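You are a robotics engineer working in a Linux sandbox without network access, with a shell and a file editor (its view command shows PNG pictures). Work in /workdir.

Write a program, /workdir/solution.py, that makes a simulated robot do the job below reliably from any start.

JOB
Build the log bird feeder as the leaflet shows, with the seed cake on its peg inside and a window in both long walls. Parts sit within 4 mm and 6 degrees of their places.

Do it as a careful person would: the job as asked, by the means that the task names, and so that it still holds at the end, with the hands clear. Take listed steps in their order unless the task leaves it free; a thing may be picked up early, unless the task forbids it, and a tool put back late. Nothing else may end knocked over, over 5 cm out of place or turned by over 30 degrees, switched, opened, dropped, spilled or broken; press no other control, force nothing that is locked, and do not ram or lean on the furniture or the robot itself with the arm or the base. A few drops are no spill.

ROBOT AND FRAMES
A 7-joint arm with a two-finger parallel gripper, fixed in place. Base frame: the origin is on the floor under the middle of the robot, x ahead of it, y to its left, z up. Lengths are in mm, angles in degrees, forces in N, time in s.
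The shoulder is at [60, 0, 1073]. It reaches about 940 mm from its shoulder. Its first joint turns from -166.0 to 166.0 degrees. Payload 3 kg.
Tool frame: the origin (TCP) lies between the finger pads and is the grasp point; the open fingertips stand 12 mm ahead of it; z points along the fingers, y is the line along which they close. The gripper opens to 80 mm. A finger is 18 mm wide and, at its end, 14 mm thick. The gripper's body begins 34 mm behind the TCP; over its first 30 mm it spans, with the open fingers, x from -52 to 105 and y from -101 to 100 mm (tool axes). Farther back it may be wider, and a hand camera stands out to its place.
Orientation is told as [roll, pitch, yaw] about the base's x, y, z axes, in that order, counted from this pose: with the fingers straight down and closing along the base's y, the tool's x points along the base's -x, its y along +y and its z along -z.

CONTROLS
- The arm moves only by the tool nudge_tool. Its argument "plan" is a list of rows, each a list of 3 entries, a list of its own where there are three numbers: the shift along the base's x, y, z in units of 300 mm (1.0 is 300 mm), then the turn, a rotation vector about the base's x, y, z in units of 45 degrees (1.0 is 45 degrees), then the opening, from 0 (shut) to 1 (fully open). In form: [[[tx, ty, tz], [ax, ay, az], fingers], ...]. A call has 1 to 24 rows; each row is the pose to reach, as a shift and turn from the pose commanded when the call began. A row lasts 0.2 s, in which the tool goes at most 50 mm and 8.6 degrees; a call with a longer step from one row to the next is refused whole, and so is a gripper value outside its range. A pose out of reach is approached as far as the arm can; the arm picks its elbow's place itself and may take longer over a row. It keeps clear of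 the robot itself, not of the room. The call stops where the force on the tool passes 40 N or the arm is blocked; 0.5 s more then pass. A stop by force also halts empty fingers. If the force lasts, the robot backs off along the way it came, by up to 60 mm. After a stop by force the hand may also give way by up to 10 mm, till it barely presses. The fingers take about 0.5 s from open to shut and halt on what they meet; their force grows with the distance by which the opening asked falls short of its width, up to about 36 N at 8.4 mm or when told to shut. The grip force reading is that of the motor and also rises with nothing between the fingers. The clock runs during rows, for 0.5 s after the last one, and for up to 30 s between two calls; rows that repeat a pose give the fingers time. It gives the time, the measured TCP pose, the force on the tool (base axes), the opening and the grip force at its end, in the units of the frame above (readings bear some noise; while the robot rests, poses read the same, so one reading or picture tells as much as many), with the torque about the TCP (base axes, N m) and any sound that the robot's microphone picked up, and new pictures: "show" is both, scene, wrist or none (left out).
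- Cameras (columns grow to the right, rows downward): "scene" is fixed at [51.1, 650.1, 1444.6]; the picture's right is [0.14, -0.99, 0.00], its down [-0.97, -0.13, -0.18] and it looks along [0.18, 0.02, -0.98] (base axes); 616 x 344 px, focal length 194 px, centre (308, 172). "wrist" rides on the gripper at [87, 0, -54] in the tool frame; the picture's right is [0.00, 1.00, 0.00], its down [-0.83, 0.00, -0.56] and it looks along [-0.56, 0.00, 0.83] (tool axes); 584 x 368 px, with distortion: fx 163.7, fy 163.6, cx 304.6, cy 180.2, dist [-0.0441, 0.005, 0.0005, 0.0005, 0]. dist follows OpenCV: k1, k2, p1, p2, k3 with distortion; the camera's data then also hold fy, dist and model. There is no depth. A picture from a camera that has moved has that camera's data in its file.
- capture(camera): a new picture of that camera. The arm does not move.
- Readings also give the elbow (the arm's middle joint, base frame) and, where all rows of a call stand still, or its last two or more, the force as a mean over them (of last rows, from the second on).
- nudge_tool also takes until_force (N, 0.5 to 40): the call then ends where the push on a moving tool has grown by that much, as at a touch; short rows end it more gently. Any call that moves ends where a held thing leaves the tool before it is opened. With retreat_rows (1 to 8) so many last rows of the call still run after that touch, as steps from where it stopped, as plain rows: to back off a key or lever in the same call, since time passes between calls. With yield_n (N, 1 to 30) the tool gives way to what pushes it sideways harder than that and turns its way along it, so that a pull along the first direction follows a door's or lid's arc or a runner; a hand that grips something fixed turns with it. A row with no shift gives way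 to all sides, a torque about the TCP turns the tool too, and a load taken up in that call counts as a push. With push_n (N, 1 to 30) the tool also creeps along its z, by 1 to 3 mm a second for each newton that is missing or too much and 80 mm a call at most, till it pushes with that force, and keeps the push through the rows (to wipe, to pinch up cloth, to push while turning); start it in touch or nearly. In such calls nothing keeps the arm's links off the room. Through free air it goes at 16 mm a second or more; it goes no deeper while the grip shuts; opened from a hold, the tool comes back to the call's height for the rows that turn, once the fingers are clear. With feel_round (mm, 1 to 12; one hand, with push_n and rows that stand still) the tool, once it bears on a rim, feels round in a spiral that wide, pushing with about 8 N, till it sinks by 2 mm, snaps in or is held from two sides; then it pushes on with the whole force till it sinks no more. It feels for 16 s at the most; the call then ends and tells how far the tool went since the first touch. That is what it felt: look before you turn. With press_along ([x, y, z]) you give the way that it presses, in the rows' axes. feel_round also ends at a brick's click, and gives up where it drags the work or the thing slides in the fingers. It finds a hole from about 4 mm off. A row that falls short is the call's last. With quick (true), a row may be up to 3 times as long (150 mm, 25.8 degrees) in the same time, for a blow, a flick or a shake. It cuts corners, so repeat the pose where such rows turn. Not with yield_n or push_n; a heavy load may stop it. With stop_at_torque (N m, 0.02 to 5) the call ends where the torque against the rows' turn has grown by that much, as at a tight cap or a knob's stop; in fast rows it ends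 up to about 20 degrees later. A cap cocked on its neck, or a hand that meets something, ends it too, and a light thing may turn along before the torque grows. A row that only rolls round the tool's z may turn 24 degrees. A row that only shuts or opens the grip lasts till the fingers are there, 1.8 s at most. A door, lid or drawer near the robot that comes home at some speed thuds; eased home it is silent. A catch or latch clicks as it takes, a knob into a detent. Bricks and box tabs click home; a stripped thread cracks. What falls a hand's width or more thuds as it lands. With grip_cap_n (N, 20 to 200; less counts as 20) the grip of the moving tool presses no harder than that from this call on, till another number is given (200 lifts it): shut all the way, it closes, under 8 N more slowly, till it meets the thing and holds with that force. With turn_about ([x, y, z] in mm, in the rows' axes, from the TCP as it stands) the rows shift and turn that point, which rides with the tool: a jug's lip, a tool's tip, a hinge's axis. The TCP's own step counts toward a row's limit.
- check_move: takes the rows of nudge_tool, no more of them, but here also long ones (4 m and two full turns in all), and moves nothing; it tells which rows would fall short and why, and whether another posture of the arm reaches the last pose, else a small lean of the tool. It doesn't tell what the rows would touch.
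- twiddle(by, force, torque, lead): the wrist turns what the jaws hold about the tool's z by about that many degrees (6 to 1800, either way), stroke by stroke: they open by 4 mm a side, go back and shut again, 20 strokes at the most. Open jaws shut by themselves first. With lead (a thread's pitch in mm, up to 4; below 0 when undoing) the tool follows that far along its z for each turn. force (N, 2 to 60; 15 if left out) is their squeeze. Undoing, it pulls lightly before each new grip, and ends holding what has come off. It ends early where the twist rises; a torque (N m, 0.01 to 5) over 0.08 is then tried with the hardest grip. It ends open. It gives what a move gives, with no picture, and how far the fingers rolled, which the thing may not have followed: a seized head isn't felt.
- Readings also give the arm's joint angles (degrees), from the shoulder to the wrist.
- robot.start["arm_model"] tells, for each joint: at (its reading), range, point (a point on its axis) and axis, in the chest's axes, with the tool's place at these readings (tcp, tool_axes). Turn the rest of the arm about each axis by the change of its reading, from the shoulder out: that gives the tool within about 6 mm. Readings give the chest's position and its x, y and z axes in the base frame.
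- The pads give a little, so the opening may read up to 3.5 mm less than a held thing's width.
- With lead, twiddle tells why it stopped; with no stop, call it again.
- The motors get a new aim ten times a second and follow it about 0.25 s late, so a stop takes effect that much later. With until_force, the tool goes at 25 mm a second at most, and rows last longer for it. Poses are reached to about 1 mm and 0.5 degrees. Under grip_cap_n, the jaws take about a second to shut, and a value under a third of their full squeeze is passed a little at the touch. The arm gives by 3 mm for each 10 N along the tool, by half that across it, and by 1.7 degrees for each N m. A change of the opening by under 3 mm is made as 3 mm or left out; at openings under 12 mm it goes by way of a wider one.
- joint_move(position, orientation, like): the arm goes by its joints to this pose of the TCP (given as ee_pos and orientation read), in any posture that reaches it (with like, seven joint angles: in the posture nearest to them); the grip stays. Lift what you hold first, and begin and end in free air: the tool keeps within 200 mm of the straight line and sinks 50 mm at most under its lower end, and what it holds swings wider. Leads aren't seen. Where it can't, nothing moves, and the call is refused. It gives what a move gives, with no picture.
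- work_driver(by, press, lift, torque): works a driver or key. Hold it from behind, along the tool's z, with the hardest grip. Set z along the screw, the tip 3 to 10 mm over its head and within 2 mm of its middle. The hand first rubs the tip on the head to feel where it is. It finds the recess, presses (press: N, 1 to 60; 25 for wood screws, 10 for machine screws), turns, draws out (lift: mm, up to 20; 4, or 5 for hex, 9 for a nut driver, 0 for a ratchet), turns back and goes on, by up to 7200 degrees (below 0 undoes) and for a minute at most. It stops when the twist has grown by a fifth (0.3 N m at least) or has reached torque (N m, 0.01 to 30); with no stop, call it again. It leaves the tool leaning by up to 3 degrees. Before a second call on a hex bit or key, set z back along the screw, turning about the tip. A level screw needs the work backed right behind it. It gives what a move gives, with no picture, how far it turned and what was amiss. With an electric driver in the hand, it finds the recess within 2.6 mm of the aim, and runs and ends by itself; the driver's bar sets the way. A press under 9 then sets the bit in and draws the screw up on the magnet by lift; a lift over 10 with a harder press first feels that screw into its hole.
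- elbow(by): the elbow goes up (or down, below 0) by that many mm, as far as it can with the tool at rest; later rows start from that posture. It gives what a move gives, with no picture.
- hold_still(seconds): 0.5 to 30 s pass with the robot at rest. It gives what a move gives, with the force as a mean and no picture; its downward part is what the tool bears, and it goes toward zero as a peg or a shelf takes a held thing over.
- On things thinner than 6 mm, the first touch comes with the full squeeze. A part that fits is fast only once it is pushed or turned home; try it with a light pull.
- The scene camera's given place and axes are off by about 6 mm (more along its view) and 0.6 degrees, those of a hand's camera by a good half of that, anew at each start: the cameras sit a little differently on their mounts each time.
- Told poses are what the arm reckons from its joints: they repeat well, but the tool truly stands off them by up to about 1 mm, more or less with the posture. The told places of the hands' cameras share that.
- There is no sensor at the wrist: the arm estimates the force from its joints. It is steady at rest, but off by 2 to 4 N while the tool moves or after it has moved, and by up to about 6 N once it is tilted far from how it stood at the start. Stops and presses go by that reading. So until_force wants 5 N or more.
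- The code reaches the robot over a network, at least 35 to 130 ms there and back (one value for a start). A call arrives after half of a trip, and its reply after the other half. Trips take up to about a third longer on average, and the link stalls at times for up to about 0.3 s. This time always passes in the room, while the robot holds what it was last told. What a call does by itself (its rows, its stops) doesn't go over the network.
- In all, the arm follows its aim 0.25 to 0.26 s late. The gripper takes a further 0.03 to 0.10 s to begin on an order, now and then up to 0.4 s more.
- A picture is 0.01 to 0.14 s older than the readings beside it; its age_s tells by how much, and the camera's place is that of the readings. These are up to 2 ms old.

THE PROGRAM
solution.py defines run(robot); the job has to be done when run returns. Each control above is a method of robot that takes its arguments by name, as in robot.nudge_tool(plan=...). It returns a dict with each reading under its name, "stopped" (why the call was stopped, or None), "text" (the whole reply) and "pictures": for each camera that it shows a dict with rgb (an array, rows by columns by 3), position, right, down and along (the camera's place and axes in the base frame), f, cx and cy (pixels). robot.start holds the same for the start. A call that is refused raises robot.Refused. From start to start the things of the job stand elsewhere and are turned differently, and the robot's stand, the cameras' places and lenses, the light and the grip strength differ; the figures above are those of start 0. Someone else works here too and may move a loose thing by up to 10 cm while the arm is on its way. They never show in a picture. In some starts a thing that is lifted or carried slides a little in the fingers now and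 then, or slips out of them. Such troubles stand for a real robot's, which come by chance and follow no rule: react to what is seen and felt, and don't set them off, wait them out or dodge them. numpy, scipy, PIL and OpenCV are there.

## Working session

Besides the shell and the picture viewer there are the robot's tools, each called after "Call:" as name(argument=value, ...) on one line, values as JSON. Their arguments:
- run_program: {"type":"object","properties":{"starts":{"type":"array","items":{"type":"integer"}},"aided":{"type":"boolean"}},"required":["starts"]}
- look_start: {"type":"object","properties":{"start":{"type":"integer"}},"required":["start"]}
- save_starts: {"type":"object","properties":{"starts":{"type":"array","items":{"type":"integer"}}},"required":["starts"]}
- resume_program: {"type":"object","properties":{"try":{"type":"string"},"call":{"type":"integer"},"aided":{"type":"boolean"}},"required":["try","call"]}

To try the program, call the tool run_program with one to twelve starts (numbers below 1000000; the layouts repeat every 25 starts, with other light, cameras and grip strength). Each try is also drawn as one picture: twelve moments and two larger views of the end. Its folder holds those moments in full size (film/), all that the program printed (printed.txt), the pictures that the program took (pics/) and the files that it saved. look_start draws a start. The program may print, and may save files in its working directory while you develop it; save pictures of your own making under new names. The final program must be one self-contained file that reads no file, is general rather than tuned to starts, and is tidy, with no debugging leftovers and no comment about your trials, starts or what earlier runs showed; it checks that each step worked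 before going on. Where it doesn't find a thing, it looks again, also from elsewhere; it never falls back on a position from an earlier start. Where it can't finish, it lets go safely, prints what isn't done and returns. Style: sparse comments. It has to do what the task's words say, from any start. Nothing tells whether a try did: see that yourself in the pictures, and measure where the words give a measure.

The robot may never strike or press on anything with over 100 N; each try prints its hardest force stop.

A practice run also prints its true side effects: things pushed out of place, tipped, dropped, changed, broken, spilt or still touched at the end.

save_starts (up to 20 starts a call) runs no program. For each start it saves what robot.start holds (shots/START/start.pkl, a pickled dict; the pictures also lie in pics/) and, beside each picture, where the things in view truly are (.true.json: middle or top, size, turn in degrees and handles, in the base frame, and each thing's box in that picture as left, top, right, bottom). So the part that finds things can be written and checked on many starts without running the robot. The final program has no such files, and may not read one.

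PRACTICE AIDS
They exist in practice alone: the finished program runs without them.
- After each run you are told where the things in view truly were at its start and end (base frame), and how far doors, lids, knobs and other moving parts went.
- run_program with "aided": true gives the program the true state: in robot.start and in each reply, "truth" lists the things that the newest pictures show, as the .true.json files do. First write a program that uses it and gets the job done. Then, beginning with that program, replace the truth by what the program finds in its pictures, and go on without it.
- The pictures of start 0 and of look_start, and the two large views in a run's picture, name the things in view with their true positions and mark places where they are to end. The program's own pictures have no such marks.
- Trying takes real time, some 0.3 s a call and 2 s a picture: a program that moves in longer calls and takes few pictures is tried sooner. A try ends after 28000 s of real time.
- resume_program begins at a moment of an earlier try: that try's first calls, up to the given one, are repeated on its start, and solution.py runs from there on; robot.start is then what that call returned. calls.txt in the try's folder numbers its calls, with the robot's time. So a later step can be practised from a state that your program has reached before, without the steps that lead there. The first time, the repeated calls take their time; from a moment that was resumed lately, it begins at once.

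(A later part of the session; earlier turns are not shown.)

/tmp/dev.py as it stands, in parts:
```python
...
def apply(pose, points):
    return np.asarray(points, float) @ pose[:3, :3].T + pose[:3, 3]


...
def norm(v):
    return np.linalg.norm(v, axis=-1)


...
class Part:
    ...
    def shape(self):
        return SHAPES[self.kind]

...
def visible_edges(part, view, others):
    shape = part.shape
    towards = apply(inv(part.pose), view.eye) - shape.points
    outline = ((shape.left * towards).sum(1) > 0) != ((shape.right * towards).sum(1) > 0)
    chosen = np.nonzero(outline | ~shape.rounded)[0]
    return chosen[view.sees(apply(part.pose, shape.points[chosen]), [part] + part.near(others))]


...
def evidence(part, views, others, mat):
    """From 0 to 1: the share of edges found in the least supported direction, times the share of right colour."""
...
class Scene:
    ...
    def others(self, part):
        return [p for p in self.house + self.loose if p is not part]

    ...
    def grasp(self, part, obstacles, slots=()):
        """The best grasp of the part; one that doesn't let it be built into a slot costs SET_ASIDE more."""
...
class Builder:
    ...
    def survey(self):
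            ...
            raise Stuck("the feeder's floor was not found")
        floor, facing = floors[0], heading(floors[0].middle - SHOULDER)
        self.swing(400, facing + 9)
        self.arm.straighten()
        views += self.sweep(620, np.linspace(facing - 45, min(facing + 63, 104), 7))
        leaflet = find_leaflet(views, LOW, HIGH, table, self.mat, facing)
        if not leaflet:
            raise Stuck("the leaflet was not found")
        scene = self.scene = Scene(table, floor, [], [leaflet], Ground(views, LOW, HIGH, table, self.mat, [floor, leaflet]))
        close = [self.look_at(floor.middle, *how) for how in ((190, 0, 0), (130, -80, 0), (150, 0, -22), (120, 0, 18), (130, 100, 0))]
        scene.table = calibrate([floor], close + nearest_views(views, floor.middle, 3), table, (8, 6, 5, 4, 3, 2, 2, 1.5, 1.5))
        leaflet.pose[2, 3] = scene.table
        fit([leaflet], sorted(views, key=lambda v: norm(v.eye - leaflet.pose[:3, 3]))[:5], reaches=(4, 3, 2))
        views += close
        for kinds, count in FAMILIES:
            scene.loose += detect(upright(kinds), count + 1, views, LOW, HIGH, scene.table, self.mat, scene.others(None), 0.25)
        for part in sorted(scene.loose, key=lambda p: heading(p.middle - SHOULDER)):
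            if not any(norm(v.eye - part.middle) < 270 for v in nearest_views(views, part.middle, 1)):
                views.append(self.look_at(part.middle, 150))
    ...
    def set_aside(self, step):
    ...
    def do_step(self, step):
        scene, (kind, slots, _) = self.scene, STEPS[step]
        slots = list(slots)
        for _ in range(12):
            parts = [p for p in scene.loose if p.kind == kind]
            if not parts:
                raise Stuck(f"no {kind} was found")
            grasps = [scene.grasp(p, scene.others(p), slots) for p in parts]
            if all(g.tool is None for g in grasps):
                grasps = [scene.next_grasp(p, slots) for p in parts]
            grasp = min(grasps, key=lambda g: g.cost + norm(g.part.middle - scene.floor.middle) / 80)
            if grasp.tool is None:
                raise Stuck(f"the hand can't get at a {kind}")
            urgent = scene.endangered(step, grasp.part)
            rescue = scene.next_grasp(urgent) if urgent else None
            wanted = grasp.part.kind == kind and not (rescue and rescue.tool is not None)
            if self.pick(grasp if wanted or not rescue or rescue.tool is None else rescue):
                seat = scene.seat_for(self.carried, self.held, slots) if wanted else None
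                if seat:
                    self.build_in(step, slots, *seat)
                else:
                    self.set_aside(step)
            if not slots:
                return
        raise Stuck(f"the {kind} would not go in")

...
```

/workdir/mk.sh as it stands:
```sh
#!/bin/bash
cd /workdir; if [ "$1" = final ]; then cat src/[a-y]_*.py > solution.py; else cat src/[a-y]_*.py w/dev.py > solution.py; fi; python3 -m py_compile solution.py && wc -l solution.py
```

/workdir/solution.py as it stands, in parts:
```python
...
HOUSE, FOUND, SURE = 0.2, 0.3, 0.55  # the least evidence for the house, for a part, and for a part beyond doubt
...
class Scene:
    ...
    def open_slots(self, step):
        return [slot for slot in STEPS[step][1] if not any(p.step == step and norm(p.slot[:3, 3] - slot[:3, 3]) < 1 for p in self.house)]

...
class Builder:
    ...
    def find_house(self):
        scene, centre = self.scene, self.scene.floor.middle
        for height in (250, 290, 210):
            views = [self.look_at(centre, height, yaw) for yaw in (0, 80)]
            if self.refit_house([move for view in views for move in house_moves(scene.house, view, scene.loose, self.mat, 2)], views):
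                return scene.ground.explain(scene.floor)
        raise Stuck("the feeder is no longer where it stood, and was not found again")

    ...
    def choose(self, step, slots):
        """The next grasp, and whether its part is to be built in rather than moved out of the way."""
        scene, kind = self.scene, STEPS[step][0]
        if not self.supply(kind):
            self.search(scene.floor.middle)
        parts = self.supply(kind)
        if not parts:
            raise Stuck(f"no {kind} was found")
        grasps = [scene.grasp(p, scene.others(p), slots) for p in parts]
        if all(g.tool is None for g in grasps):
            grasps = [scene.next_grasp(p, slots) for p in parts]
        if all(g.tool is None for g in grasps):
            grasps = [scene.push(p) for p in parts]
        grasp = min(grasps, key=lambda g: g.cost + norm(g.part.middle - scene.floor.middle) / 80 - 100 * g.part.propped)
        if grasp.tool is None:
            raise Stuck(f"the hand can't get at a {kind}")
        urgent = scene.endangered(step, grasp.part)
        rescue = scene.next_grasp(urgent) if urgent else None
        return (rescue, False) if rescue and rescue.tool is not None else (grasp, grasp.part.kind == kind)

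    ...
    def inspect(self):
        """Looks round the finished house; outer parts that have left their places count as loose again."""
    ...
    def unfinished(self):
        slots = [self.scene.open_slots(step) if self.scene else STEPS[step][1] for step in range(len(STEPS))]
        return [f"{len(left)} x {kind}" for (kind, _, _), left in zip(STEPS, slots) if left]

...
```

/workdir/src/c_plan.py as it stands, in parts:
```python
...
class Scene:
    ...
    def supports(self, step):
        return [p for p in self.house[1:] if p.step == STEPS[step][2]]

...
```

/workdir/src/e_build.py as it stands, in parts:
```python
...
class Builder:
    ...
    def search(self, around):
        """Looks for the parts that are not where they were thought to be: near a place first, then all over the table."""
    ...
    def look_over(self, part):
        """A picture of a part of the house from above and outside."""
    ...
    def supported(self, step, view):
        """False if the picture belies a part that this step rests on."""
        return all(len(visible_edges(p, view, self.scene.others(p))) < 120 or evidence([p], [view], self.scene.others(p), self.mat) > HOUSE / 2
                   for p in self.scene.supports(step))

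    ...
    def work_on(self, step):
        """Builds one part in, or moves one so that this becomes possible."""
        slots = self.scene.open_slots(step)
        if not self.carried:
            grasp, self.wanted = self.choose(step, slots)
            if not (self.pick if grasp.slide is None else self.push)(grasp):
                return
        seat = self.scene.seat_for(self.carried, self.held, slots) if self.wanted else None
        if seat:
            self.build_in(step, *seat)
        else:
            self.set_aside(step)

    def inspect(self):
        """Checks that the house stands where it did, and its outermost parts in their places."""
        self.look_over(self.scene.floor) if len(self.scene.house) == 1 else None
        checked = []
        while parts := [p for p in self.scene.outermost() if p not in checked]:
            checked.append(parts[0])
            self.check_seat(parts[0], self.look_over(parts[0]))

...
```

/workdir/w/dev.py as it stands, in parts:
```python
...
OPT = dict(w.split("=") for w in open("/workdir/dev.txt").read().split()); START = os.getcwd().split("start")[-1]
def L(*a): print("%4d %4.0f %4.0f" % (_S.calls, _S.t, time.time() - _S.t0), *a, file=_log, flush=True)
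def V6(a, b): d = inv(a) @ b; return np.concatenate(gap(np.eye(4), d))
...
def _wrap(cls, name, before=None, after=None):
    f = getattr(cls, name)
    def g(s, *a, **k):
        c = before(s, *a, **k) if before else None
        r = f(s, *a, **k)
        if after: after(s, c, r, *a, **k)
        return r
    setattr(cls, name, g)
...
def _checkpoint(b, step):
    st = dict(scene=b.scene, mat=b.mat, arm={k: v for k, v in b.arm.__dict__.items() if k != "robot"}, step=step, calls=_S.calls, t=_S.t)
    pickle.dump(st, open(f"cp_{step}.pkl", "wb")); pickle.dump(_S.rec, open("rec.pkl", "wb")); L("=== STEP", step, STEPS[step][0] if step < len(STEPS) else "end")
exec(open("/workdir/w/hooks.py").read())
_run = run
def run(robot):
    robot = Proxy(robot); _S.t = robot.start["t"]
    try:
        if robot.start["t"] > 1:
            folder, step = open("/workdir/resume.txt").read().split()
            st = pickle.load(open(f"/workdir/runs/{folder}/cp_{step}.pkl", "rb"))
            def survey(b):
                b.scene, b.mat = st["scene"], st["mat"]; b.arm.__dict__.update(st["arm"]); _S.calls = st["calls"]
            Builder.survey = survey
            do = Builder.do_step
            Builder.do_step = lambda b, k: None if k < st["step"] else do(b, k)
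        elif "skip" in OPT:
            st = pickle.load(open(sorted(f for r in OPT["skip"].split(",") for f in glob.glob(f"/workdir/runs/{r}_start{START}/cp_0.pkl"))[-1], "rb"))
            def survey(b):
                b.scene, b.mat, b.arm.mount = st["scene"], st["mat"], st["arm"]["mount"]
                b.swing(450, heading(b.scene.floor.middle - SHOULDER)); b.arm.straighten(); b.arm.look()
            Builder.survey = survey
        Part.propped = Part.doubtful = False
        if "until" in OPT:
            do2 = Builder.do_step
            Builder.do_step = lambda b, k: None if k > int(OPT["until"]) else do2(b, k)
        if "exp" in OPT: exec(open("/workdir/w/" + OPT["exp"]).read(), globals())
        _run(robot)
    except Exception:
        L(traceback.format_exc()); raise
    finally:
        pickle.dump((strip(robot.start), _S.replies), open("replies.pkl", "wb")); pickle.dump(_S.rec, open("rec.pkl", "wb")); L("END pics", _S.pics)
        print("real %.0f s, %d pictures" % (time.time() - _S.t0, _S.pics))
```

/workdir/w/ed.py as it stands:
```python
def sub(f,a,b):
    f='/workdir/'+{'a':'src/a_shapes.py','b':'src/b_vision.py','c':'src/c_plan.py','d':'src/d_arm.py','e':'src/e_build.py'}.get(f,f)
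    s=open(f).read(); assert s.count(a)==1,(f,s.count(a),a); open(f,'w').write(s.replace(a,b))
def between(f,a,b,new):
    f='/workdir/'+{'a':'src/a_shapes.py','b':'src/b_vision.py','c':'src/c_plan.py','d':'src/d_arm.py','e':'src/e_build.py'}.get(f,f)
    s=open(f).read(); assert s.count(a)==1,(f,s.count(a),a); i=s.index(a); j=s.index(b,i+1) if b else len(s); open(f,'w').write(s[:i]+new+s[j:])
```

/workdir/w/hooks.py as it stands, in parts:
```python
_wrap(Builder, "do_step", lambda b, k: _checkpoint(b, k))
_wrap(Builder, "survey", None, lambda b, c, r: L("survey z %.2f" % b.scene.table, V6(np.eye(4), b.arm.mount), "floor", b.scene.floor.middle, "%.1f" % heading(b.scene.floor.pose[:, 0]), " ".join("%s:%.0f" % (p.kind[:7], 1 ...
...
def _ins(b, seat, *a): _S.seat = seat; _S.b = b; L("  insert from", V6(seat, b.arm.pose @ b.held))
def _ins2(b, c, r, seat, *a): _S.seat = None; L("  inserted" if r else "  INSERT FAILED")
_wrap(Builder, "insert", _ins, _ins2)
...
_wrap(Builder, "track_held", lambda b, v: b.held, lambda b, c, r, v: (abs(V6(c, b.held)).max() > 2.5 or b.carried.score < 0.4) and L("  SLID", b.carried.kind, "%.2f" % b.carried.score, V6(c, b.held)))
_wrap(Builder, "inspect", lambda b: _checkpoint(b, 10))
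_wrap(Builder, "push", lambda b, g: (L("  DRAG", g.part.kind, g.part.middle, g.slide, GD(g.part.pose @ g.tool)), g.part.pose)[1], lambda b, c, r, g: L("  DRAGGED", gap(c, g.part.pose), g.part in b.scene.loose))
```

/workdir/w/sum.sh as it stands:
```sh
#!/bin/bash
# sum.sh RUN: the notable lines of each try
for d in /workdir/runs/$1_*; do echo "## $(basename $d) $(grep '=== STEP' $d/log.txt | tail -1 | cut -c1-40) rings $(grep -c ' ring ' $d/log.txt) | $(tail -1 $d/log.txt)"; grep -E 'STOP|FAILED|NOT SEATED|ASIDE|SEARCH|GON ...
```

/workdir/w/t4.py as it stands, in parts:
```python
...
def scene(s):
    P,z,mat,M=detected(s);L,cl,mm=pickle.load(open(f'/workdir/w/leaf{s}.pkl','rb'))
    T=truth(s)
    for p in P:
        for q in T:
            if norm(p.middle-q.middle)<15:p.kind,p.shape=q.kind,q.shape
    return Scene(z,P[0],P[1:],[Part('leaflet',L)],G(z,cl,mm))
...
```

```bash
cd /workdir/w; cat > e2.py <<'E'
from ed import *
sub('e','''        """Checks that the house stands where it did, and its outermost parts in their places."""
        self.look_over(self.scene.floor) if len(self.scene.house) == 1 else None
''','''        """Checks that the outermost parts of the house are in their places."""
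''')
sub('e','''                self.set_aside(step)
                return self.inspect()''','''                self.set_aside(step)
                self.find_house()
                return self.inspect()''')
sub('e','''        return all(len(visible_edges(p, view, self.scene.others(p))) < 120 or evidence([p], [view], self.scene.others(p), self.mat) > HOUSE / 2
                   for p in self.scene.supports(step))''','''        scene = self.scene
        shown = [p for p in scene.supports(step) if len(visible_edges(p, view, scene.others(p))) > 120]
        return self.confirmed == len(scene.house) or all(evidence([p], [view], scene.others(p), self.mat) > HOUSE / 2 for p in shown)''')
sub('e','''if self.wanted else None''','''if self.wanted == step else None''')
sub('e','''        """The next grasp, and whether its part is to be built in rather than moved out of the way."""''','''        """The next grasp, and the step that it serves; None if its part is only to be moved out of the way."""''')
sub('e','''        return (rescue, False) if rescue and rescue.tool is not None else (grasp, grasp.part.kind == kind)''',
'''        if rescue and rescue.tool is not None:
            return rescue, None
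        return grasp, step if grasp.part.kind == kind else None''')
sub('w/hooks.py','''_wrap(Builder, "do_step", lambda b, k: _checkpoint(b, k))''','''_S.step = None
_wrap(Builder, "work_on", lambda b, k: k != _S.step and not b.carried and (_checkpoint(b, k), setattr(_S, "step", k)))''')
sub('w/hooks.py','''_wrap(Builder, "inspect", lambda b: _checkpoint(b, 10))''','''_wrap(Builder, "inspect", lambda b: L("  CHECK") if b.unfinished() else _checkpoint(b, 10))
_wrap(Builder, "supported", None, lambda b, c, r, *a: r or L("  supported False"))
_fs = fit_seat
def fit_seat(kind, seat, views, *a): r = _fs(kind, seat, views, *a); L("    seat" if len(views) == 1 else "    CHECK again", kind, "%.2f" % r.score, V6(seat, r.pose), "%.1f" % norm(r.skin - apply(seat, r.shape.skin)).max()); return r''')
sub('w/hooks.py','''L("  inserted" if r else "  INSERT FAILED")''','''L("  inserted" if r < a[0].play + 0.5 else "  INSERT FAILED", "%.1f" % r)''')
sub('w/dev.py','''            do = Builder.do_step
            Builder.do_step = lambda b, k: None if k < st["step"] else do(b, k)
''','')
sub('w/dev.py','''            do2 = Builder.do_step
            Builder.do_step = lambda b, k: None if k > int(OPT["until"]) else do2(b, k)
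''','''            left = Builder.unfinished
            Builder.unfinished = lambda b: {k: n for k, n in left(b).items() if k <= int(OPT["until"])}
''')
E
python e2.py; cat > exp_inspect.py <<'E'
_wo = Builder.work_on
def _wo2(b, k):
    _wo(b, k)
    if not b.scene.open_slots(k): b.inspect()
Builder.work_on = _wo2
E
cd ..; ./mk.sh; echo "skip=037,041 exp=exp_inspect.py" > dev.txt; cat mk.sh; python -m pyflakes solution.py 2>/dev/null | head
```

```text
1924 solution.py
#!/bin/bash
cd /workdir; if [ "$1" = final ]; then cat src/[a-y]_*.py > solution.py; else cat src/[a-y]_*.py w/dev.py > solution.py; fi; python3 -m py_compile solution.py && wc -l solution.py
```

Call:
run_program(starts=[308,311,302,309])

```text
start 308: the program ran to its end; ended at 559 s after 370 calls; force stops 0; side effects: none; picture: runs/042_start308/film.png
truly, at the start (base frame, mm): feeder floor middle [429.0, 286.0, 758.0], turned -43.0 degrees; seed cake middle [577.0, 243.0, 752.0], turned -45.0 degrees; short log middle [134.0, 589.0, 752.0], turned 46.0 degrees; short log middle [165.0, 548.0, 752.0], turned 40.0 degrees; window log middle [302.0, 738.0, 752.0], turned 73.0 degrees; window log middle [205.0, 813.0, 752.0], turned 56.0 degrees; short log middle [203.0, 522.0, 752.0], turned 45.0 degrees; short log middle [225.0, 482.0, 752.0], turned 41.0 degrees; window log middle [332.0, 635.0, 752.0], turned 45.0 degrees; window log middle [368.0, 603.0, 752.0], turned 45.0 degrees; short log middle [94.0, 660.0, 752.0], turned 69.0 degrees; short log middle [305.0, 432.0, 752.0], turned -85.0 degrees; gable middle [387.0, 570.0, 764.0], turned 45.0 degrees; roof half middle [711.0, 302.0, 750.0], turned -49.0 degrees; gable middle [529.0, 538.0, 764.0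], turned 95.0 degrees; roof half middle [767.0, 115.0, 750.0], turned -5.0 degrees
truly, at the end (base frame, mm): feeder floor middle [430.0, 286.0, 758.0], turned -43.0 degrees; window log middle [471.0, 329.0, 780.0], turned 137.0 degrees; window log middle [411.0, 265.0, 780.0], turned 136.0 degrees; short log middle [399.0, 337.0, 768.0], turned -133.0 degrees; gable middle [411.0, 265.0, 842.0], turned 137.0 degrees; roof half middle [486.0, 254.0, 854.0], turned -43.0 degrees; gable middle [471.0, 329.0, 842.0], turned 137.0 degrees; roof half middle [396.0, 339.0, 854.0], turned 137.0 degrees; ridge beam middle [440.0, 296.0, 866.0], turned -133.0 degrees; perch middle [380.0, 233.0, 773.0], turned -43.0 degrees
The bird feeder is built.
real 686 s, 89 pictures

start 311: the program ran to its end; ended at 540 s after 350 calls; force stops 0; side effects: none; picture: runs/042_start311/film.png
truly, at the start (base frame, mm): 
truly, at the end (base frame, mm): feeder floor middle [476.0, 390.0, 758.0], turned -147.0 degrees; short log middle [533.0, 411.0, 793.0], turned -56.0 degrees; short log middle [533.0, 410.0, 768.0], turned -57.0 degrees; window log middle [460.0, 416.0, 780.0], turned 33.0 degrees; short log middle [436.0, 347.0, 793.0], turned 124.0 degrees; short log middle [436.0, 346.0, 768.0], turned 123.0 degrees; window log middle [460.0, 415.0, 805.0], turned 34.0 degrees; short log middle [533.0, 410.0, 817.0], turned -57.0 degrees; gable middle [508.0, 341.0, 842.0], turned 33.0 degrees; roof half middle [535.0, 412.0, 854.0], turned 33.0 degrees; gable middle [459.0, 414.0, 842.0], turned 33.0 degrees; roof half middle [432.0, 343.0, 854.0], turned -147.0 degrees; ridge beam middle [483.0, 378.0, 866.0], turned -57.0 degrees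; perch middle [435.0, 451.0, 773.0], turned -147.0 degrees; leaflet middle [657.0, 630.0, 873.0], turned -55.0 degrees
The bird feeder is built.
real 707 s, 82 pictures

start 302: the program ran to its end; ended at 532 s after 348 calls; force stops 0; side effects: none; picture: runs/042_start302/film.png
truly, at the start (base frame, mm): 
truly, at the end (base frame, mm): feeder floor middle [377.0, 401.0, 758.0], turned -90.0 degrees; window log middle [436.0, 402.0, 780.0], turned -90.0 degrees; short log middle [392.0, 344.0, 793.0], turned 0.0 degrees; short log middle [391.0, 344.0, 768.0], turned 180.0 degrees; gable middle [347.0, 402.0, 842.0], turned 89.0 degrees; roof half middle [391.0, 340.0, 854.0], turned -91.0 degrees; gable middle [435.0, 402.0, 842.0], turned 90.0 degrees; roof half middle [392.0, 464.0, 854.0], turned 89.0 degrees; ridge beam middle [392.0, 401.0, 866.0], turned 180.0 degrees; perch middle [303.0, 402.0, 773.0], turned 90.0 degrees; leaflet middle [684.0, 587.0, 873.0], turned -43.0 degrees
The bird feeder is built.
real 634 s, 86 pictures

start 309: the program ran to its end; ended at 604 s after 370 calls; force stops 0; side effects: none; picture: runs/042_start309/film.png
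truly, at the start (base frame, mm): 
truly, at the end (base frame, mm): feeder floor middle [500.0, 482.0, 758.0], turned -137.0 degrees; gable middle [542.0, 439.0, 842.0], turned 43.0 degrees; roof half middle [466.0, 429.0, 854.0], turned -137.0 degrees; gable middle [482.0, 504.0, 842.0], turned 43.0 degrees; roof half middle [557.0, 514.0, 854.0], turned 43.0 degrees; ridge beam middle [511.0, 471.0, 866.0], turned -48.0 degrees; perch middle [450.0, 535.0, 773.0], turned -137.0 degrees; leaflet middle [712.0, 632.0, 873.0], turned -41.0 degrees
The bird feeder is built.
real 784 s, 83 pictures
```

```bash
cd /workdir/w; for d in ../runs/042_*; do echo "## $d rings $(grep -c ' ring ' $d/log.txt)"; grep -E 'STOP|FAILED|NOT SEATED|ASIDE|SEARCH|GONE|BACK OFF|False|Error|SLID|again|MOVED' $d/log.txt | grep -v 'SLID cake' | cut -c1-170 | head; done; cat > t20.py <<'E'
import glob,re,numpy as np,collections,sys
np.set_printoptions(precision=2,suppress=True,linewidth=220)
R=collections.defaultdict(list)
for f in sorted(g for r in sys.argv[1:] for g in glob.glob(f'/workdir/runs/{r}_*/log.txt')):
    far=False
    for l in open(f):
        if 'CHECK' in l or 'STEP 10' in l: far=True
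        if 'insert from' in l: far=False
        m=re.search(r'seat (.*?) ([\d.]+) \[(.*?)\] ([\d.]+)',l)
        if m: R[m.group(1),far].append((float(m.group(2)),float(m.group(4))))
for k,v in sorted(R.items()):
    v=np.array(v); print(k,len(v),'score',np.percentile(v[:,0],[0,10,50]),'dev',np.percentile(v[:,1],[50,90,100]))
E
python t20.py 042
```

```text
## ../runs/042_start302 rings 2
   6   18   30   there False cake 0.66 [ 0.  0.  0. -0.  0. -0.]
   6   18   30   BACK OFF [ -0.02   0.27 -55.08  -0.     0.1    0.1 ] 72.0
   7   19   31   SEARCH [('cake', 1)] [497.2  138.82 751.62]
   9   20   32    spotted 1 (260, 0.55, (0,)) [('cake', array([519.,  90., 752.]), 0.75, array([ 0., -0.,  1.]), False)]
   9   20   32   SEARCHED [('cake', array([519.,  90., 752.]), 0.75, array([ 0., -0.,  1.]), False)] missing []
   9   20   32   PICK FAILED 79.9
  16   30   39 STOP stopped in row 3: the held thing left the tool; the commanded pose is now the measured one [518.3, 90.7, 756.8] [2.3, 1.2, 1.1] 46.4
  20   35   45   house False [0.01] [ 0. -0.  0. -0. -0.  0.]
  20   35   45   SET ASIDE
  32   51   61   HOUSE MOVED [ 51.03 -45.8   -0.19  -0.     0.     3.54]
## ../runs/042_start308 rings 9
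  14   28   37   house False [0.02] [ 0.  0.  0. -0. -0. -0.]
  14   28   37   SET ASIDE
  26   43   54   HOUSE MOVED [ 26.82 -56.51  -0.27   0.    -0.     0.87]
 179  275  304   SET ASIDE
## ../runs/042_start309 rings 20
 204  322  376   SLID short log 0.63 [ 0.19 -1.62  0.35 -2.6   0.03 -0.98]
 245  382  446   SET ASIDE
 350  574  744   SLID roof half 0.53 [ 0.26 -1.68  2.36 -2.74 -0.24  0.29]
## ../runs/042_start311 rings 18
  11   25   33 STOP stopped in row 3: the held thing left the tool; the commanded pose is now the measured one [562.6, 135.9, 756.6] [0.6, -0.4, 1.2] 46.5
 139  214  238   there False notch-down log 0.66 [0. 0. 0. 0. 0. 0.]
 139  214  238   BACK OFF [ -0.7   -0.02 -55.38   0.1    0.4    0.2 ] 23.7
 140  215  238   SEARCH [('notch-up log', 1)] [346.55 608.02 752.12]
 142  216  241    spotted 1 (260, 0.55, (0,)) [('notch-down log', array([392., 667., 752.]), 0.73, array([-0.,  0.,  1.]), False)]
 142  216  241   SEARCHED [('notch-down log', array([392., 667., 752.]), 0.73, array([-0.,  0.,  1.]), False)] missing []
 142  216  241   PICK FAILED 79.5
 193  290  343   SLID short log 0.73 [ 0.24  0.41 -5.09  0.4  -0.22 -0.13]
('cake', False) 4 score [0.55 0.55 0.6 ] dev [1.45 1.6  1.6 ]
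('cake', True) 4 score [0.78 0.79 0.82] dev [1.9  2.07 2.1 ]
('gable', False) 8 score [0.49 0.5  0.58] dev [1.05 1.42 1.7 ]
('gable', True) 8 score [0.58 0.6  0.71] dev [1.   1.23 1.3 ]
('notch-down log', False) 8 score [0.6  0.67 0.71] dev [0.8  1.06 1.2 ]
('notch-down log', True) 8 score [0.57 0.59 0.71] dev [0.65 0.9  0.9 ]
('notch-up log', False) 8 score [0.58 0.64 0.68] dev [0.7  1.09 1.3 ]
('notch-up log', True) 8 score [0.59 0.6  0.68] dev [0.95 1.38 1.8 ]
('perch', False) 4 score [0.54 0.56 0.65] dev [0.95 1.38 1.5 ]
('perch', True) 20 score [0.52 0.53 0.59] dev [0.8 1.4 1.6]
('ridge', False) 4 score [0.65 0.68 0.77] dev [2.6  3.15 3.3 ]
('ridge', True) 4 score [0.81 0.82 0.85] dev [1.1  1.31 1.4 ]
('roof half', False) 8 score [0.62 0.63 0.69] dev [1.15 1.93 2.  ]
('roof half', True) 16 score [0.69 0.7  0.78] dev [1.2 1.5 1.8]
('short log', False) 24 score [0.66 0.68 0.74] dev [0.95 1.27 1.4 ]
('short log', True) 32 score [0.55 0.62 0.71] dev [1.  1.3 1.6]
```

```bash
cd /workdir; : > dev.txt
```

```text
(no output)
```

Call:
run_program(starts=[425,426,427,428,429,430,431,432,433,434,435,436])

```text
start 425: the program ran to its end; ended at 585 s after 334 calls; force stops 0; side effects: none; picture: runs/043_start425/film.png
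truly, at the start (base frame, mm): feeder floor middle [406.0, 503.0, 758.0], turned -131.0 degrees; seed cake middle [406.0, 289.0, 752.0], turned -23.0 degrees; short log middle [-73.0, 679.0, 752.0], turned -158.0 degrees; short log middle [3.0, 605.0, 752.0], turned -137.0 degrees; window log middle [73.0, 826.0, 752.0], turned 77.0 degrees; window log middle [143.0, 739.0, 752.0], turned 43.0 degrees; short log middle [58.0, 553.0, 752.0], turned 76.0 degrees; short log middle [217.0, 349.0, 752.0], turned -69.0 degrees; window log middle [175.0, 691.0, 752.0], turned 50.0 degrees; window log middle [222.0, 680.0, 752.0], turned 45.0 degrees; short log middle [126.0, 504.0, 752.0], turned 52.0 degrees; short log middle [146.0, 456.0, 752.0], turned 47.0 degrees; gable middle [253.0, 642.0, 764.0], turned -135.0 degrees; roof half middle [552.0, 381.0, 750.0], turned -38.0 degrees; gable middle [297.0, 624.0, 764.0], turned 46.0 degrees; roof half middle [725.0, 306.0, 750.0], turned -110.0 degrees
truly, at the end (base frame, mm): feeder floor middle [405.0, 502.0, 758.0], turned -130.0 degrees; gable middle [449.0, 463.0, 842.0], turned -131.0 degrees; roof half middle [456.0, 539.0, 854.0], turned 49.0 degrees; gable middle [382.0, 520.0, 842.0], turned 50.0 degrees; roof half middle [375.0, 445.0, 854.0], turned -131.0 degrees; ridge beam middle [415.0, 492.0, 866.0], turned -40.0 degrees; perch middle [349.0, 550.0, 773.0], turned -131.0 degrees; leaflet middle [532.0, 723.0, 873.0], turned -37.0 degrees
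The bird feeder is built.
real 923 s, 84 pictures

start 426: the program ran to its end; ended at 583 s after 347 calls; force stops 0; side effects: none; picture: runs/043_start426/film.png
truly, at the start (base frame, mm): 
truly, at the end (base frame, mm): feeder floor middle [617.0, -90.0, 758.0], turned 10.0 degrees; short log middle [558.0, -85.0, 768.0], turned -80.0 degrees; gable middle [608.0, -31.0, 842.0], turned 10.0 degrees; roof half middle [676.0, -65.0, 854.0], turned 9.0 degrees; gable middle [622.0, -118.0, 842.0], turned 10.0 degrees; roof half middle [554.0, -85.0, 854.0], turned -171.0 degrees; ridge beam middle [615.0, -74.0, 866.0], turned -81.0 degrees; perch middle [630.0, -162.0, 773.0], turned 10.0 degrees; leaflet middle [906.0, -39.0, 873.0], turned -92.0 degrees
The bird feeder is built.
real 945 s, 87 pictures

start 427: the program ran to its end; ended at 972 s after 541 calls; force stops 0; side effects: none; picture: runs/043_start427/film.png
truly, at the start (base frame, mm): 
truly, at the end (base frame, mm): feeder floor middle [423.0, 452.0, 758.0], turned -91.0 degrees; gable middle [482.0, 452.0, 842.0], turned 90.0 degrees; roof half middle [437.0, 391.0, 854.0], turned -91.0 degrees; gable middle [394.0, 453.0, 842.0], turned 90.0 degrees; roof half middle [438.0, 515.0, 854.0], turned 89.0 degrees; ridge beam middle [438.0, 453.0, 866.0], turned 179.0 degrees; leaflet middle [684.0, 586.0, 873.0], turned -43.0 degrees
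The bird feeder is built.
real 1396 s, 139 pictures

start 428: the program ran to its end; ended at 659 s after 406 calls; force stops 0; side effects: none; picture: runs/043_start428/film.png
truly, at the start (base frame, mm): feeder floor middle [530.0, 122.0, 758.0], turned 90.0 degrees; seed cake middle [664.0, -88.0, 752.0], turned -11.0 degrees; short log middle [215.0, 404.0, 752.0], turned 51.0 degrees; short log middle [216.0, 333.0, 752.0], turned 48.0 degrees; window log middle [381.0, 658.0, 752.0], turned 68.0 degrees; window log middle [413.0, 543.0, 752.0], turned 62.0 degrees; short log middle [129.0, 424.0, 752.0], turned 30.0 degrees; short log middle [282.0, 268.0, 752.0], turned 18.0 degrees; window log middle [404.0, 429.0, 752.0], turned 51.0 degrees; window log middle [434.0, 397.0, 752.0], turned 45.0 degrees; short log middle [345.0, 215.0, 752.0], turned 48.0 degrees; short log middle [378.0, 195.0, 752.0], turned 45.0 degrees; gable middle [471.0, 384.0, 764.0], turned 43.0 degrees; roof half middle [748.0, 32.0, 750.0], turned -34.0 degrees; gable middle [671.0, 277.0, 764.0], turned -42.0 degrees; roof half middle [945.0, -9.0, 750.0], turned -50.0 degrees
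truly, at the end (base frame, mm): feeder floor middle [531.0, 123.0, 758.0], turned 90.0 degrees; short log middle [517.0, 181.0, 768.0], turned -1.0 degrees; gable middle [560.0, 122.0, 842.0], turned 90.0 degrees; roof half middle [515.0, 61.0, 854.0], turned -90.0 degrees; gable middle [472.0, 123.0, 842.0], turned -90.0 degrees; roof half middle [516.0, 184.0, 854.0], turned 90.0 degrees; ridge beam middle [516.0, 122.0, 866.0], turned 0.0 degrees; leaflet middle [737.0, 472.0, 873.0], turned -38.0 degrees
The bird feeder is built.
real 1097 s, 96 pictures

start 429: the program ran to its end; ended at 611 s after 358 calls; force stops 0; side effects: none; picture: runs/043_start429/film.png
truly, at the start (base frame, mm): feeder floor middle [359.0, 496.0, 758.0], turned 100.0 degrees; seed cake middle [436.0, 322.0, 752.0], turned 129.0 degrees; short log middle [-99.0, 311.0, 752.0], turned -34.0 degrees; short log middle [-145.0, 571.0, 752.0], turned 47.0 degrees; window log middle [-2.0, 735.0, 752.0], turned -82.0 degrees; window log middle [-23.0, 501.0, 752.0], turned 97.0 degrees; short log middle [52.0, 351.0, 752.0], turned 83.0 degrees; short log middle [197.0, 337.0, 752.0], turned 104.0 degrees; window log middle [24.0, 543.0, 752.0], turned 90.0 degrees; window log middle [70.0, 549.0, 752.0], turned 96.0 degrees; short log middle [118.0, 339.0, 752.0], turned 101.0 degrees; short log middle [301.0, 297.0, 752.0], turned 139.0 degrees; gable middle [120.0, 526.0, 764.0], turned -85.0 degrees; roof half middle [545.0, 508.0, 750.0], turned 0.0 degrees; gable middle [202.0, 584.0, 764.0], turned 76.0 degrees; roof half middle [675.0, 584.0, 750.0], turned 176.0 degrees
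truly, at the end (base frame, mm): feeder floor middle [361.0, 497.0, 758.0], turned 100.0 degrees; gable middle [303.0, 486.0, 842.0], turned -79.0 degrees; roof half middle [335.0, 555.0, 854.0], turned 101.0 degrees; gable middle [389.0, 502.0, 842.0], turned 101.0 degrees; roof half middle [357.0, 433.0, 854.0], turned -79.0 degrees; ridge beam middle [346.0, 494.0, 866.0], turned -169.0 degrees; perch middle [433.0, 510.0, 773.0], turned 100.0 degrees
The bird feeder is built.
real 942 s, 83 pictures

start 430: the program ran to its end; ended at 737 s after 442 calls; force stops 0; side effects: none; picture: runs/043_start430/film.png
truly, at the start (base frame, mm): 
truly, at the end (base frame, mm): feeder floor middle [373.0, 475.0, 758.0], turned 63.0 degrees; window log middle [399.0, 462.0, 780.0], turned 63.0 degrees; window log middle [320.0, 501.0, 780.0], turned -116.0 degrees; short log middle [333.0, 430.0, 793.0], turned 153.0 degrees; short log middle [334.0, 430.0, 768.0], turned -27.0 degrees; gable middle [398.0, 462.0, 842.0], turned 63.0 degrees; roof half middle [387.0, 537.0, 854.0], turned 63.0 degrees; gable middle [320.0, 502.0, 842.0], turned 64.0 degrees; roof half middle [332.0, 426.0, 854.0], turned -117.0 degrees; ridge beam middle [358.0, 482.0, 866.0], turned -27.0 degrees; perch middle [439.0, 442.0, 773.0], turned -117.0 degrees; leaflet middle [543.0, 717.0, 873.0], turned -45.0 degrees
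The bird feeder is built.
real 1262 s, 112 pictures

start 431: the program ran to its end; ended at 567 s after 338 calls; force stops 0; side effects: none; picture: runs/043_start431/film.png
truly, at the start (base frame, mm): 
truly, at the end (base frame, mm): feeder floor middle [316.0, 326.0, 758.0], turned -132.0 degrees; window log middle [294.0, 346.0, 780.0], turned 48.0 degrees; gable middle [360.0, 287.0, 842.0], turned 48.0 degrees; roof half middle [368.0, 362.0, 854.0], turned 49.0 degrees; gable middle [294.0, 345.0, 842.0], turned 48.0 degrees; roof half middle [285.0, 270.0, 854.0], turned -131.0 degrees; ridge beam middle [326.0, 316.0, 866.0], turned -42.0 degrees; perch middle [261.0, 375.0, 773.0], turned -132.0 degrees
The bird feeder is built.
real 930 s, 82 pictures

start 432: the program ran to its end; ended at 592 s after 357 calls; force stops 0; side effects: none; picture: runs/043_start432/film.png
truly, at the start (base frame, mm): 
truly, at the end (base frame, mm): feeder floor middle [384.0, 468.0, 758.0], turned -37.0 degrees; short log middle [347.0, 516.0, 817.0], turned -126.0 degrees; window log middle [367.0, 446.0, 780.0], turned 143.0 degrees; short log middle [347.0, 516.0, 793.0], turned 54.0 degrees; short log middle [440.0, 447.0, 793.0], turned 54.0 degrees; window log middle [367.0, 446.0, 805.0], turned 143.0 degrees; short log middle [439.0, 446.0, 768.0], turned 53.0 degrees; gable middle [419.0, 517.0, 842.0], turned 143.0 degrees; roof half middle [344.0, 518.0, 854.0], turned 143.0 degrees; gable middle [367.0, 446.0, 842.0], turned 144.0 degrees; roof half middle [443.0, 444.0, 854.0], turned -37.0 degrees; ridge beam middle [393.0, 481.0, 866.0], turned -126.0 degrees; perch middle [341.0, 410.0, 773.0],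 turned 143.0 degrees; leaflet middle [604.0, 664.0, 873.0], turned -47.0 degrees
The bird feeder is built.
real 944 s, 87 pictures

start 433: the program ran to its end; ended at 650 s after 380 calls; force stops 0; side effects: none; picture: runs/043_start433/film.png
truly, at the start (base frame, mm): feeder floor middle [429.0, 286.0, 758.0], turned -43.0 degrees; seed cake middle [577.0, 243.0, 752.0], turned -45.0 degrees; short log middle [134.0, 589.0, 752.0], turned 46.0 degrees; short log middle [165.0, 548.0, 752.0], turned 40.0 degrees; window log middle [302.0, 738.0, 752.0], turned 73.0 degrees; window log middle [205.0, 813.0, 752.0], turned 56.0 degrees; short log middle [203.0, 522.0, 752.0], turned 45.0 degrees; short log middle [225.0, 482.0, 752.0], turned 41.0 degrees; window log middle [332.0, 635.0, 752.0], turned 45.0 degrees; window log middle [368.0, 603.0, 752.0], turned 45.0 degrees; short log middle [94.0, 660.0, 752.0], turned 69.0 degrees; short log middle [305.0, 432.0, 752.0], turned -85.0 degrees; gable middle [387.0, 570.0, 764.0], turned 45.0 degrees; roof half middle [711.0, 302.0, 750.0], turned -49.0 degrees; gable middle [529.0, 538.0, 764.0], turned 95.0 degrees; roof half middle [767.0, 115.0, 750.0], turned -5.0 degrees
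truly, at the end (base frame, mm): feeder floor middle [430.0, 287.0, 758.0], turned -44.0 degrees; gable middle [411.0, 266.0, 842.0], turned 137.0 degrees; roof half middle [487.0, 256.0, 854.0], turned -43.0 degrees; gable middle [472.0, 330.0, 842.0], turned 137.0 degrees; roof half middle [397.0, 341.0, 854.0], turned 137.0 degrees; ridge beam middle [441.0, 298.0, 866.0], turned -133.0 degrees; perch middle [380.0, 235.0, 773.0], turned -44.0 degrees
The bird feeder is built.
real 1046 s, 89 pictures

start 434: the program ran to its end; ended at 628 s after 363 calls; force stops 0; side effects: none; picture: runs/043_start434/film.png
truly, at the start (base frame, mm): 
truly, at the end (base frame, mm): feeder floor middle [496.0, 476.0, 758.0], turned -137.0 degrees; gable middle [536.0, 434.0, 842.0], turned 43.0 degrees; roof half middle [461.0, 423.0, 854.0], turned -137.0 degrees; gable middle [476.0, 498.0, 842.0], turned 43.0 degrees; roof half middle [551.0, 508.0, 854.0], turned 43.0 degrees; ridge beam middle [506.0, 466.0, 866.0], turned -47.0 degrees; perch middle [446.0, 529.0, 773.0], turned -136.0 degrees; leaflet middle [712.0, 632.0, 873.0], turned -41.0 degrees
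The bird feeder is built.
real 1031 s, 87 pictures

start 435: the program ran to its end; ended at 614 s after 359 calls; force stops 0; side effects: none; picture: runs/043_start435/film.png
truly, at the start (base frame, mm): 
truly, at the end (base frame, mm): feeder floor middle [470.0, 362.0, 758.0], turned -18.0 degrees; window log middle [488.0, 419.0, 780.0], turned -18.0 degrees; short log middle [529.0, 358.0, 768.0], turned -108.0 degrees; short log middle [529.0, 358.0, 793.0], turned -108.0 degrees; gable middle [461.0, 335.0, 842.0], turned 162.0 degrees; roof half middle [415.0, 396.0, 854.0], turned 162.0 degrees; gable middle [488.0, 418.0, 842.0], turned 162.0 degrees; roof half middle [533.0, 357.0, 854.0], turned -19.0 degrees; ridge beam middle [474.0, 376.0, 866.0], turned -108.0 degrees; leaflet middle [675.0, 515.0, 873.0], turned -46.0 degrees
The bird feeder is built.
real 1057 s, 82 pictures

start 436: the program ran to its end; ended at 574 s after 343 calls; force stops 0; side effects: none; picture: runs/043_start436/film.png
truly, at the start (base frame, mm): 
truly, at the end (base frame, mm): feeder floor middle [475.0, 391.0, 758.0], turned -146.0 degrees; window log middle [509.0, 342.0, 780.0], turned 33.0 degrees; short log middle [436.0, 346.0, 768.0], turned 124.0 degrees; window log middle [509.0, 342.0, 805.0], turned 34.0 degrees; gable middle [509.0, 342.0, 842.0], turned 34.0 degrees; roof half middle [536.0, 413.0, 854.0], turned 34.0 degrees; gable middle [460.0, 415.0, 842.0], turned 34.0 degrees; roof half middle [434.0, 344.0, 854.0], turned -146.0 degrees; ridge beam middle [484.0, 379.0, 866.0], turned -56.0 degrees; leaflet middle [657.0, 630.0, 873.0], turned -55.0 degrees
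The bird feeder is built.
real 978 s, 82 pictures
```

```bash
cd /workdir/w; H=30 W=170 ./sum.sh 043 | grep -v 'PICK FAILED'
```

```text
## 043_start425  327  574  911 === STEP 10 end rings 5 |  334  585  923 END pics 84
  55  110  285   SEARCH [('notch-up log', 1)] [405.97 503.51 758.51]
  57  120  302    spotted 1 (260, 0.55, (0,)) [('notch-down log', array([222., 681., 753.]), 0.82, array([0., 0., 1.]), False)]
  57  120  302   SEARCHED [('notch-down log', array([222., 681., 753.]), 0.82, array([0., 0., 1.]), False)] missing []
 327  574  911     CHECK again roof half 0.79 [-0.21  1.63  1.62  0.42  0.21 -0.58] 3.4
## 043_start426  340  572  931 === STEP 10 end rings 4 |  347  583  945 END pics 87
 256  435  701   SET ASIDE
## 043_start427  534  961 1384 === STEP 10 end rings 4 |  541  972 1396 END pics 139
  80  171  393   INSERT FAILED 7.7
  82  173  397   house False [0.0] [-0.  0.  0. -0. -0. -0.]
  82  173  397   SET ASIDE
  94  188  420   HOUSE MOVED [-48.59  42.49  -0.35  -0.    -0.    -0.19]
  94  188  420   CHECK
 165  302  554 STOP stopped in row 5: the held thing left the tool [58.4, 642.5, 846.5] [-0.5, 1.4, 0.0] 0.0
 165  302  554   TRAVEL FAILED [533.92  51.47 821.09  37.93  -0.3   -0.  ] [642.54  90.23 846.45  97.77   0.    -0.1 ] [51.6, 43.3, 42.7, 104.2, -38.6, 48.1, -74.5] []
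 166  303  555   SEARCH [('notch-up log', 1)] [ 21.98 637.59 838.6 ]
 168  306  561    spotted 1 (260, 0.55, (0,)) [('notch-up log', array([ 16., 645., 749.]), 0.6, array([-0.,  1., -0.]), False)]
 168  306  561   SEARCHED [('notch-up log', array([ 16., 645., 749.]), 0.6, array([-0.,  1., -0.]), False)] missing []
 171  316  570   there False notch-up log 0.60 [ 0.  0. -0. -0. -0. -0.]
 171  316  570   BACK OFF [ 39.9   -0.57 -38.86  -0.03  -0.1    0.03] 25.5
 172  317  571   SEARCH [('notch-up log', 1)] [ 16.16 645.48 749.49]
 175  324  582    spotted 1 (260, 0.55, (0,)) [('notch-up log', array([ 16., 646., 749.]), 0.62, array([ 0.,  1., -0.]), False)]
 175  324  582   SEARCHED [('notch-up log', array([ 16., 646., 749.]), 0.62, array([ 0.,  1., -0.]), False)] missing []
 178  336  591   there False notch-up log 0.62 [ 0.  0. -0.  0.  0. -0.]
 178  336  591   BACK OFF [ 39.18   0.19 -39.24  -0.22  -0.     0.02] 25.5
 179  338  592   SEARCH [('notch-up log', 1)] [ 16.15 645.62 749.49]
 182  344  602    spotted 1 (260, 0.55, (0,)) [('notch-up log', array([ 16., 646., 749.]), 0.61, array([ 0.,  1., -0.]), False)]
 182  344  602   SEARCHED [('notch-up log', array([ 16., 646., 749.]), 0.61, array([ 0.,  1., -0.]), False)] missing []
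 185  357  611   there False notch-up log 0.61 [ 0.  0.  0. -0.  0. -0.]
 185  357  611   BACK OFF [ 39.55  -0.17 -38.39  -0.07   0.1   -0.13] 26.3
 186  358  611   SEARCH [('notch-up log', 1)] [ 16.27 645.86 749.49]
 189  364  621    spotted 1 (260, 0.55, (0,)) [('notch-up log', array([ 16., 646., 749.]), 0.61, array([ 0.,  1., -0.]), False)]
 189  364  621   SEARCHED [('notch-up log', array([ 16., 646., 749.]), 0.61, array([ 0.,  1., -0.]), False)] missing []
 192  376  629   there False notch-up log 0.61 [ 0.  0.  0.  0. -0.  0.]
 192  376  629   BACK OFF [ 39.59  -0.1  -38.49  -0.19   0.1   -0.01] 26.3
## 043_start428  397  645 1083 === STEP 10 end rings 16 |  405  659 1097 END pics 96
  60  110  242   TRAVEL FAILED [812.8  115.34 890.21   0.    -0.     0.  ] [807.96 115.34 892.2    0.16  -0.1    0.3 ] [108.0, 75.9, 29.5, 25.0, -28.5, 82.0, 4.5] ['row 4
 130  241  450   INSERT FAILED 3.8
 193  340  588   SET ASIDE
 222  378  639   SET ASIDE
 223  378  640   SLID notch-down log 0.62 [-0.76  1.    0.4   3.4  -0.01  0.51]
 368  599  993   SET ASIDE
 369  599  994   SLID roof half 0.75 [ 0.67 -1.28  2.45 -2.83 -0.06  0.64]
## 043_start429  350  596  928 === STEP 10 end rings 13 |  358  611  942 END pics 83
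 147  266  451   INSERT FAILED 5.4
## 043_start430  435  724 1247 === STEP 10 end rings 21 |  442  737 1262 END pics 112
 142  252  487 STOP stopped in row 3: the held thing left the tool [66.2, 815.9, 790.7] [-0.7, -0.6, -0.3] 0.0
 143  253  487   SEARCH [('notch-up log', 1)] [101.6  825.21 781.21]
 145  257  493    spotted 1 (260, 0.55, (0,)) [('notch-up log', array([101., 825., 752.]), 0.62, array([-0.,  0.,  1.]), False)]
 145  257  493   SEARCHED [('notch-up log', array([101., 825., 752.]), 0.62, array([-0.,  0.,  1.]), False)] missing []
 199  341  603   INSERT FAILED 1.7
 250  407  704   SET ASIDE
 270  432  743   SLID notch-down log 0.47 [-1.26  0.06 -1.63  0.3   3.25 -0.04]
 373  598 1022 STOP stopped in row 3: the held thing left the tool [412.7, 130.1, 915.0] [0.8, -0.1, 0.4] 0.0
 373  598 1022   TRAVEL FAILED [570.12  57.94 911.97  94.91   0.1   -0.1 ] [376.88  20.32 915.05 111.88  -0.1    0.  ] [47.9, -14.6, -30.1, 159.7, -12.9, 33.7, -102.7] []
 374  599 1023   SEARCH [('ridge', 1)] [413.08 131.26 916.14]
 376  603 1027    spotted 1 (260, 0.55, (0,)) [('ridge', array([411., 142., 760.]), 0.83, array([-0., -0.,  1.]), False)]
 376  603 1027   SEARCHED [('ridge', array([411., 142., 760.]), 0.83, array([-0., -0.,  1.]), False)] missing []
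 424  702 1210   INSERT FAILED 2.1
 426  705 1219   SLID roof half 0.56 [ 0.79 -0.04  0.55  0.19 -2.86  0.05]
## 043_start431  331  555  915 === STEP 10 end rings 4 |  338  567  930 END pics 82
## 043_start432  350  583  933 === STEP 10 end rings 3 |  357  592  944 END pics 87
 160  286  513   there False short log 0.69 [ 0.  0.  0. -0.  0. -0.]
 160  286  513   BACK OFF [  0.14   0.25 -55.11   0.     0.1   -0.17] 24.4
 161  287  514   SEARCH [('short log', 1)] [ 89.3  635.71 753.04]
 163  289  518    spotted 1 (260, 0.55, (0,)) [('short log', array([ 63., 558., 753.]), 0.91, array([0., 0., 1.]), False)]
 163  289  518   SEARCHED [('short log', array([ 63., 558., 753.]), 0.91, array([0., 0., 1.]), False)] missing []
 312  521  840   SET ASIDE
## 043_start433  372  635 1031 === STEP 10 end rings 17 |  380  650 1046 END pics 89
 198  364  624   SET ASIDE
 236  425  726   INSERT FAILED 1.7
 326  560  923     CHECK again ridge 0.64 [-0.53  0.31  1.16 -0.09  0.59  0.1 ] 2.1
 333  571  934 STOP stopped in row 1: the held thing left the tool [721.5, 289.9, 800.1] [0.4, 0.4, 0.3] 0.0
 333  571  934   TRAVEL FAILED [569.1   31.21 903.52  14.95  -0.    24.  ] [721.43  23.75 800.2   17.55  -0.1    0.1 ] [21.7, 50.8, 2.5, 82.3, -2.5, 46.8, -16.3] []
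 334  572  935   SEARCH [('roof half', 1)] [708.78 302.98 791.01]
 336  573  937    spotted 1 (260, 0.55, (0,)) [('roof half', array([714., 299., 750.]), 0.8, array([0., 0., 1.]), False)]
 336  573  937   SEARCHED [('roof half', array([714., 299., 750.]), 0.8, array([0., 0., 1.]), False)] missing []
## 043_start434  356  618 1019 === STEP 10 end rings 8 |  363  628 1031 END pics 87
 126  235  462   SLID notch-up log 0.67 [-1.21 -0.06 -2.97 -0.08  4.55 -0.21]
 206  354  625   SLID short log 0.67 [-0.13 -0.1  -2.87  0.22  0.06 -0.18]
 258  438  740   SET ASIDE
 329  549  939   DRAG roof half [870.06 302.54 748.9 ] [-59.99  -0.83   0.  ] at [906. 234. 767.] dir [ 0.64  0.01 -0.77] close [-0.37 -0.87 -0.32]
 339  590  973   there False roof half 0.88 [ 0. -0.  0.  0.  0.  0.]
 339  590  973   SEARCH [('roof half', 1)] [852.12 302.65 748.9 ]
 341  591  976    spotted 1 (260, 0.55, (0,)) [('roof half', array([799., 262., 749.]), 0.77, array([ 0., -0.,  1.]), False)]
 341  591  976   SEARCHED [('roof half', array([799., 262., 749.]), 0.77, array([ 0., -0.,  1.]), False)] missing []
 341  591  976   DRAGGED (array([-17.94,   0.11,   0.  ]), array([ -0.  ,   0.  , -34.86])) False
## 043_start435  352  603 1045 === STEP 10 end rings 21 |  359  614 1057 END pics 82
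 192  341  623   SLID notch-down log 0.53 [ 1.54  0.21 -2.08 -0.17 -4.71  0.02]
 297  505  878   SLID gable 0.41 [-2.77  0.25 -5.54  0.03  4.98 -0.2 ]
## 043_start436  336  564  965 === STEP 10 end rings 12 |  343  574  978 END pics 82
 131  240  486   SLID notch-up log 0.65 [-0.87 -0.22 -1.25  0.08  2.54 -0.01]
 227  384  684   INSERT FAILED 1.9
```

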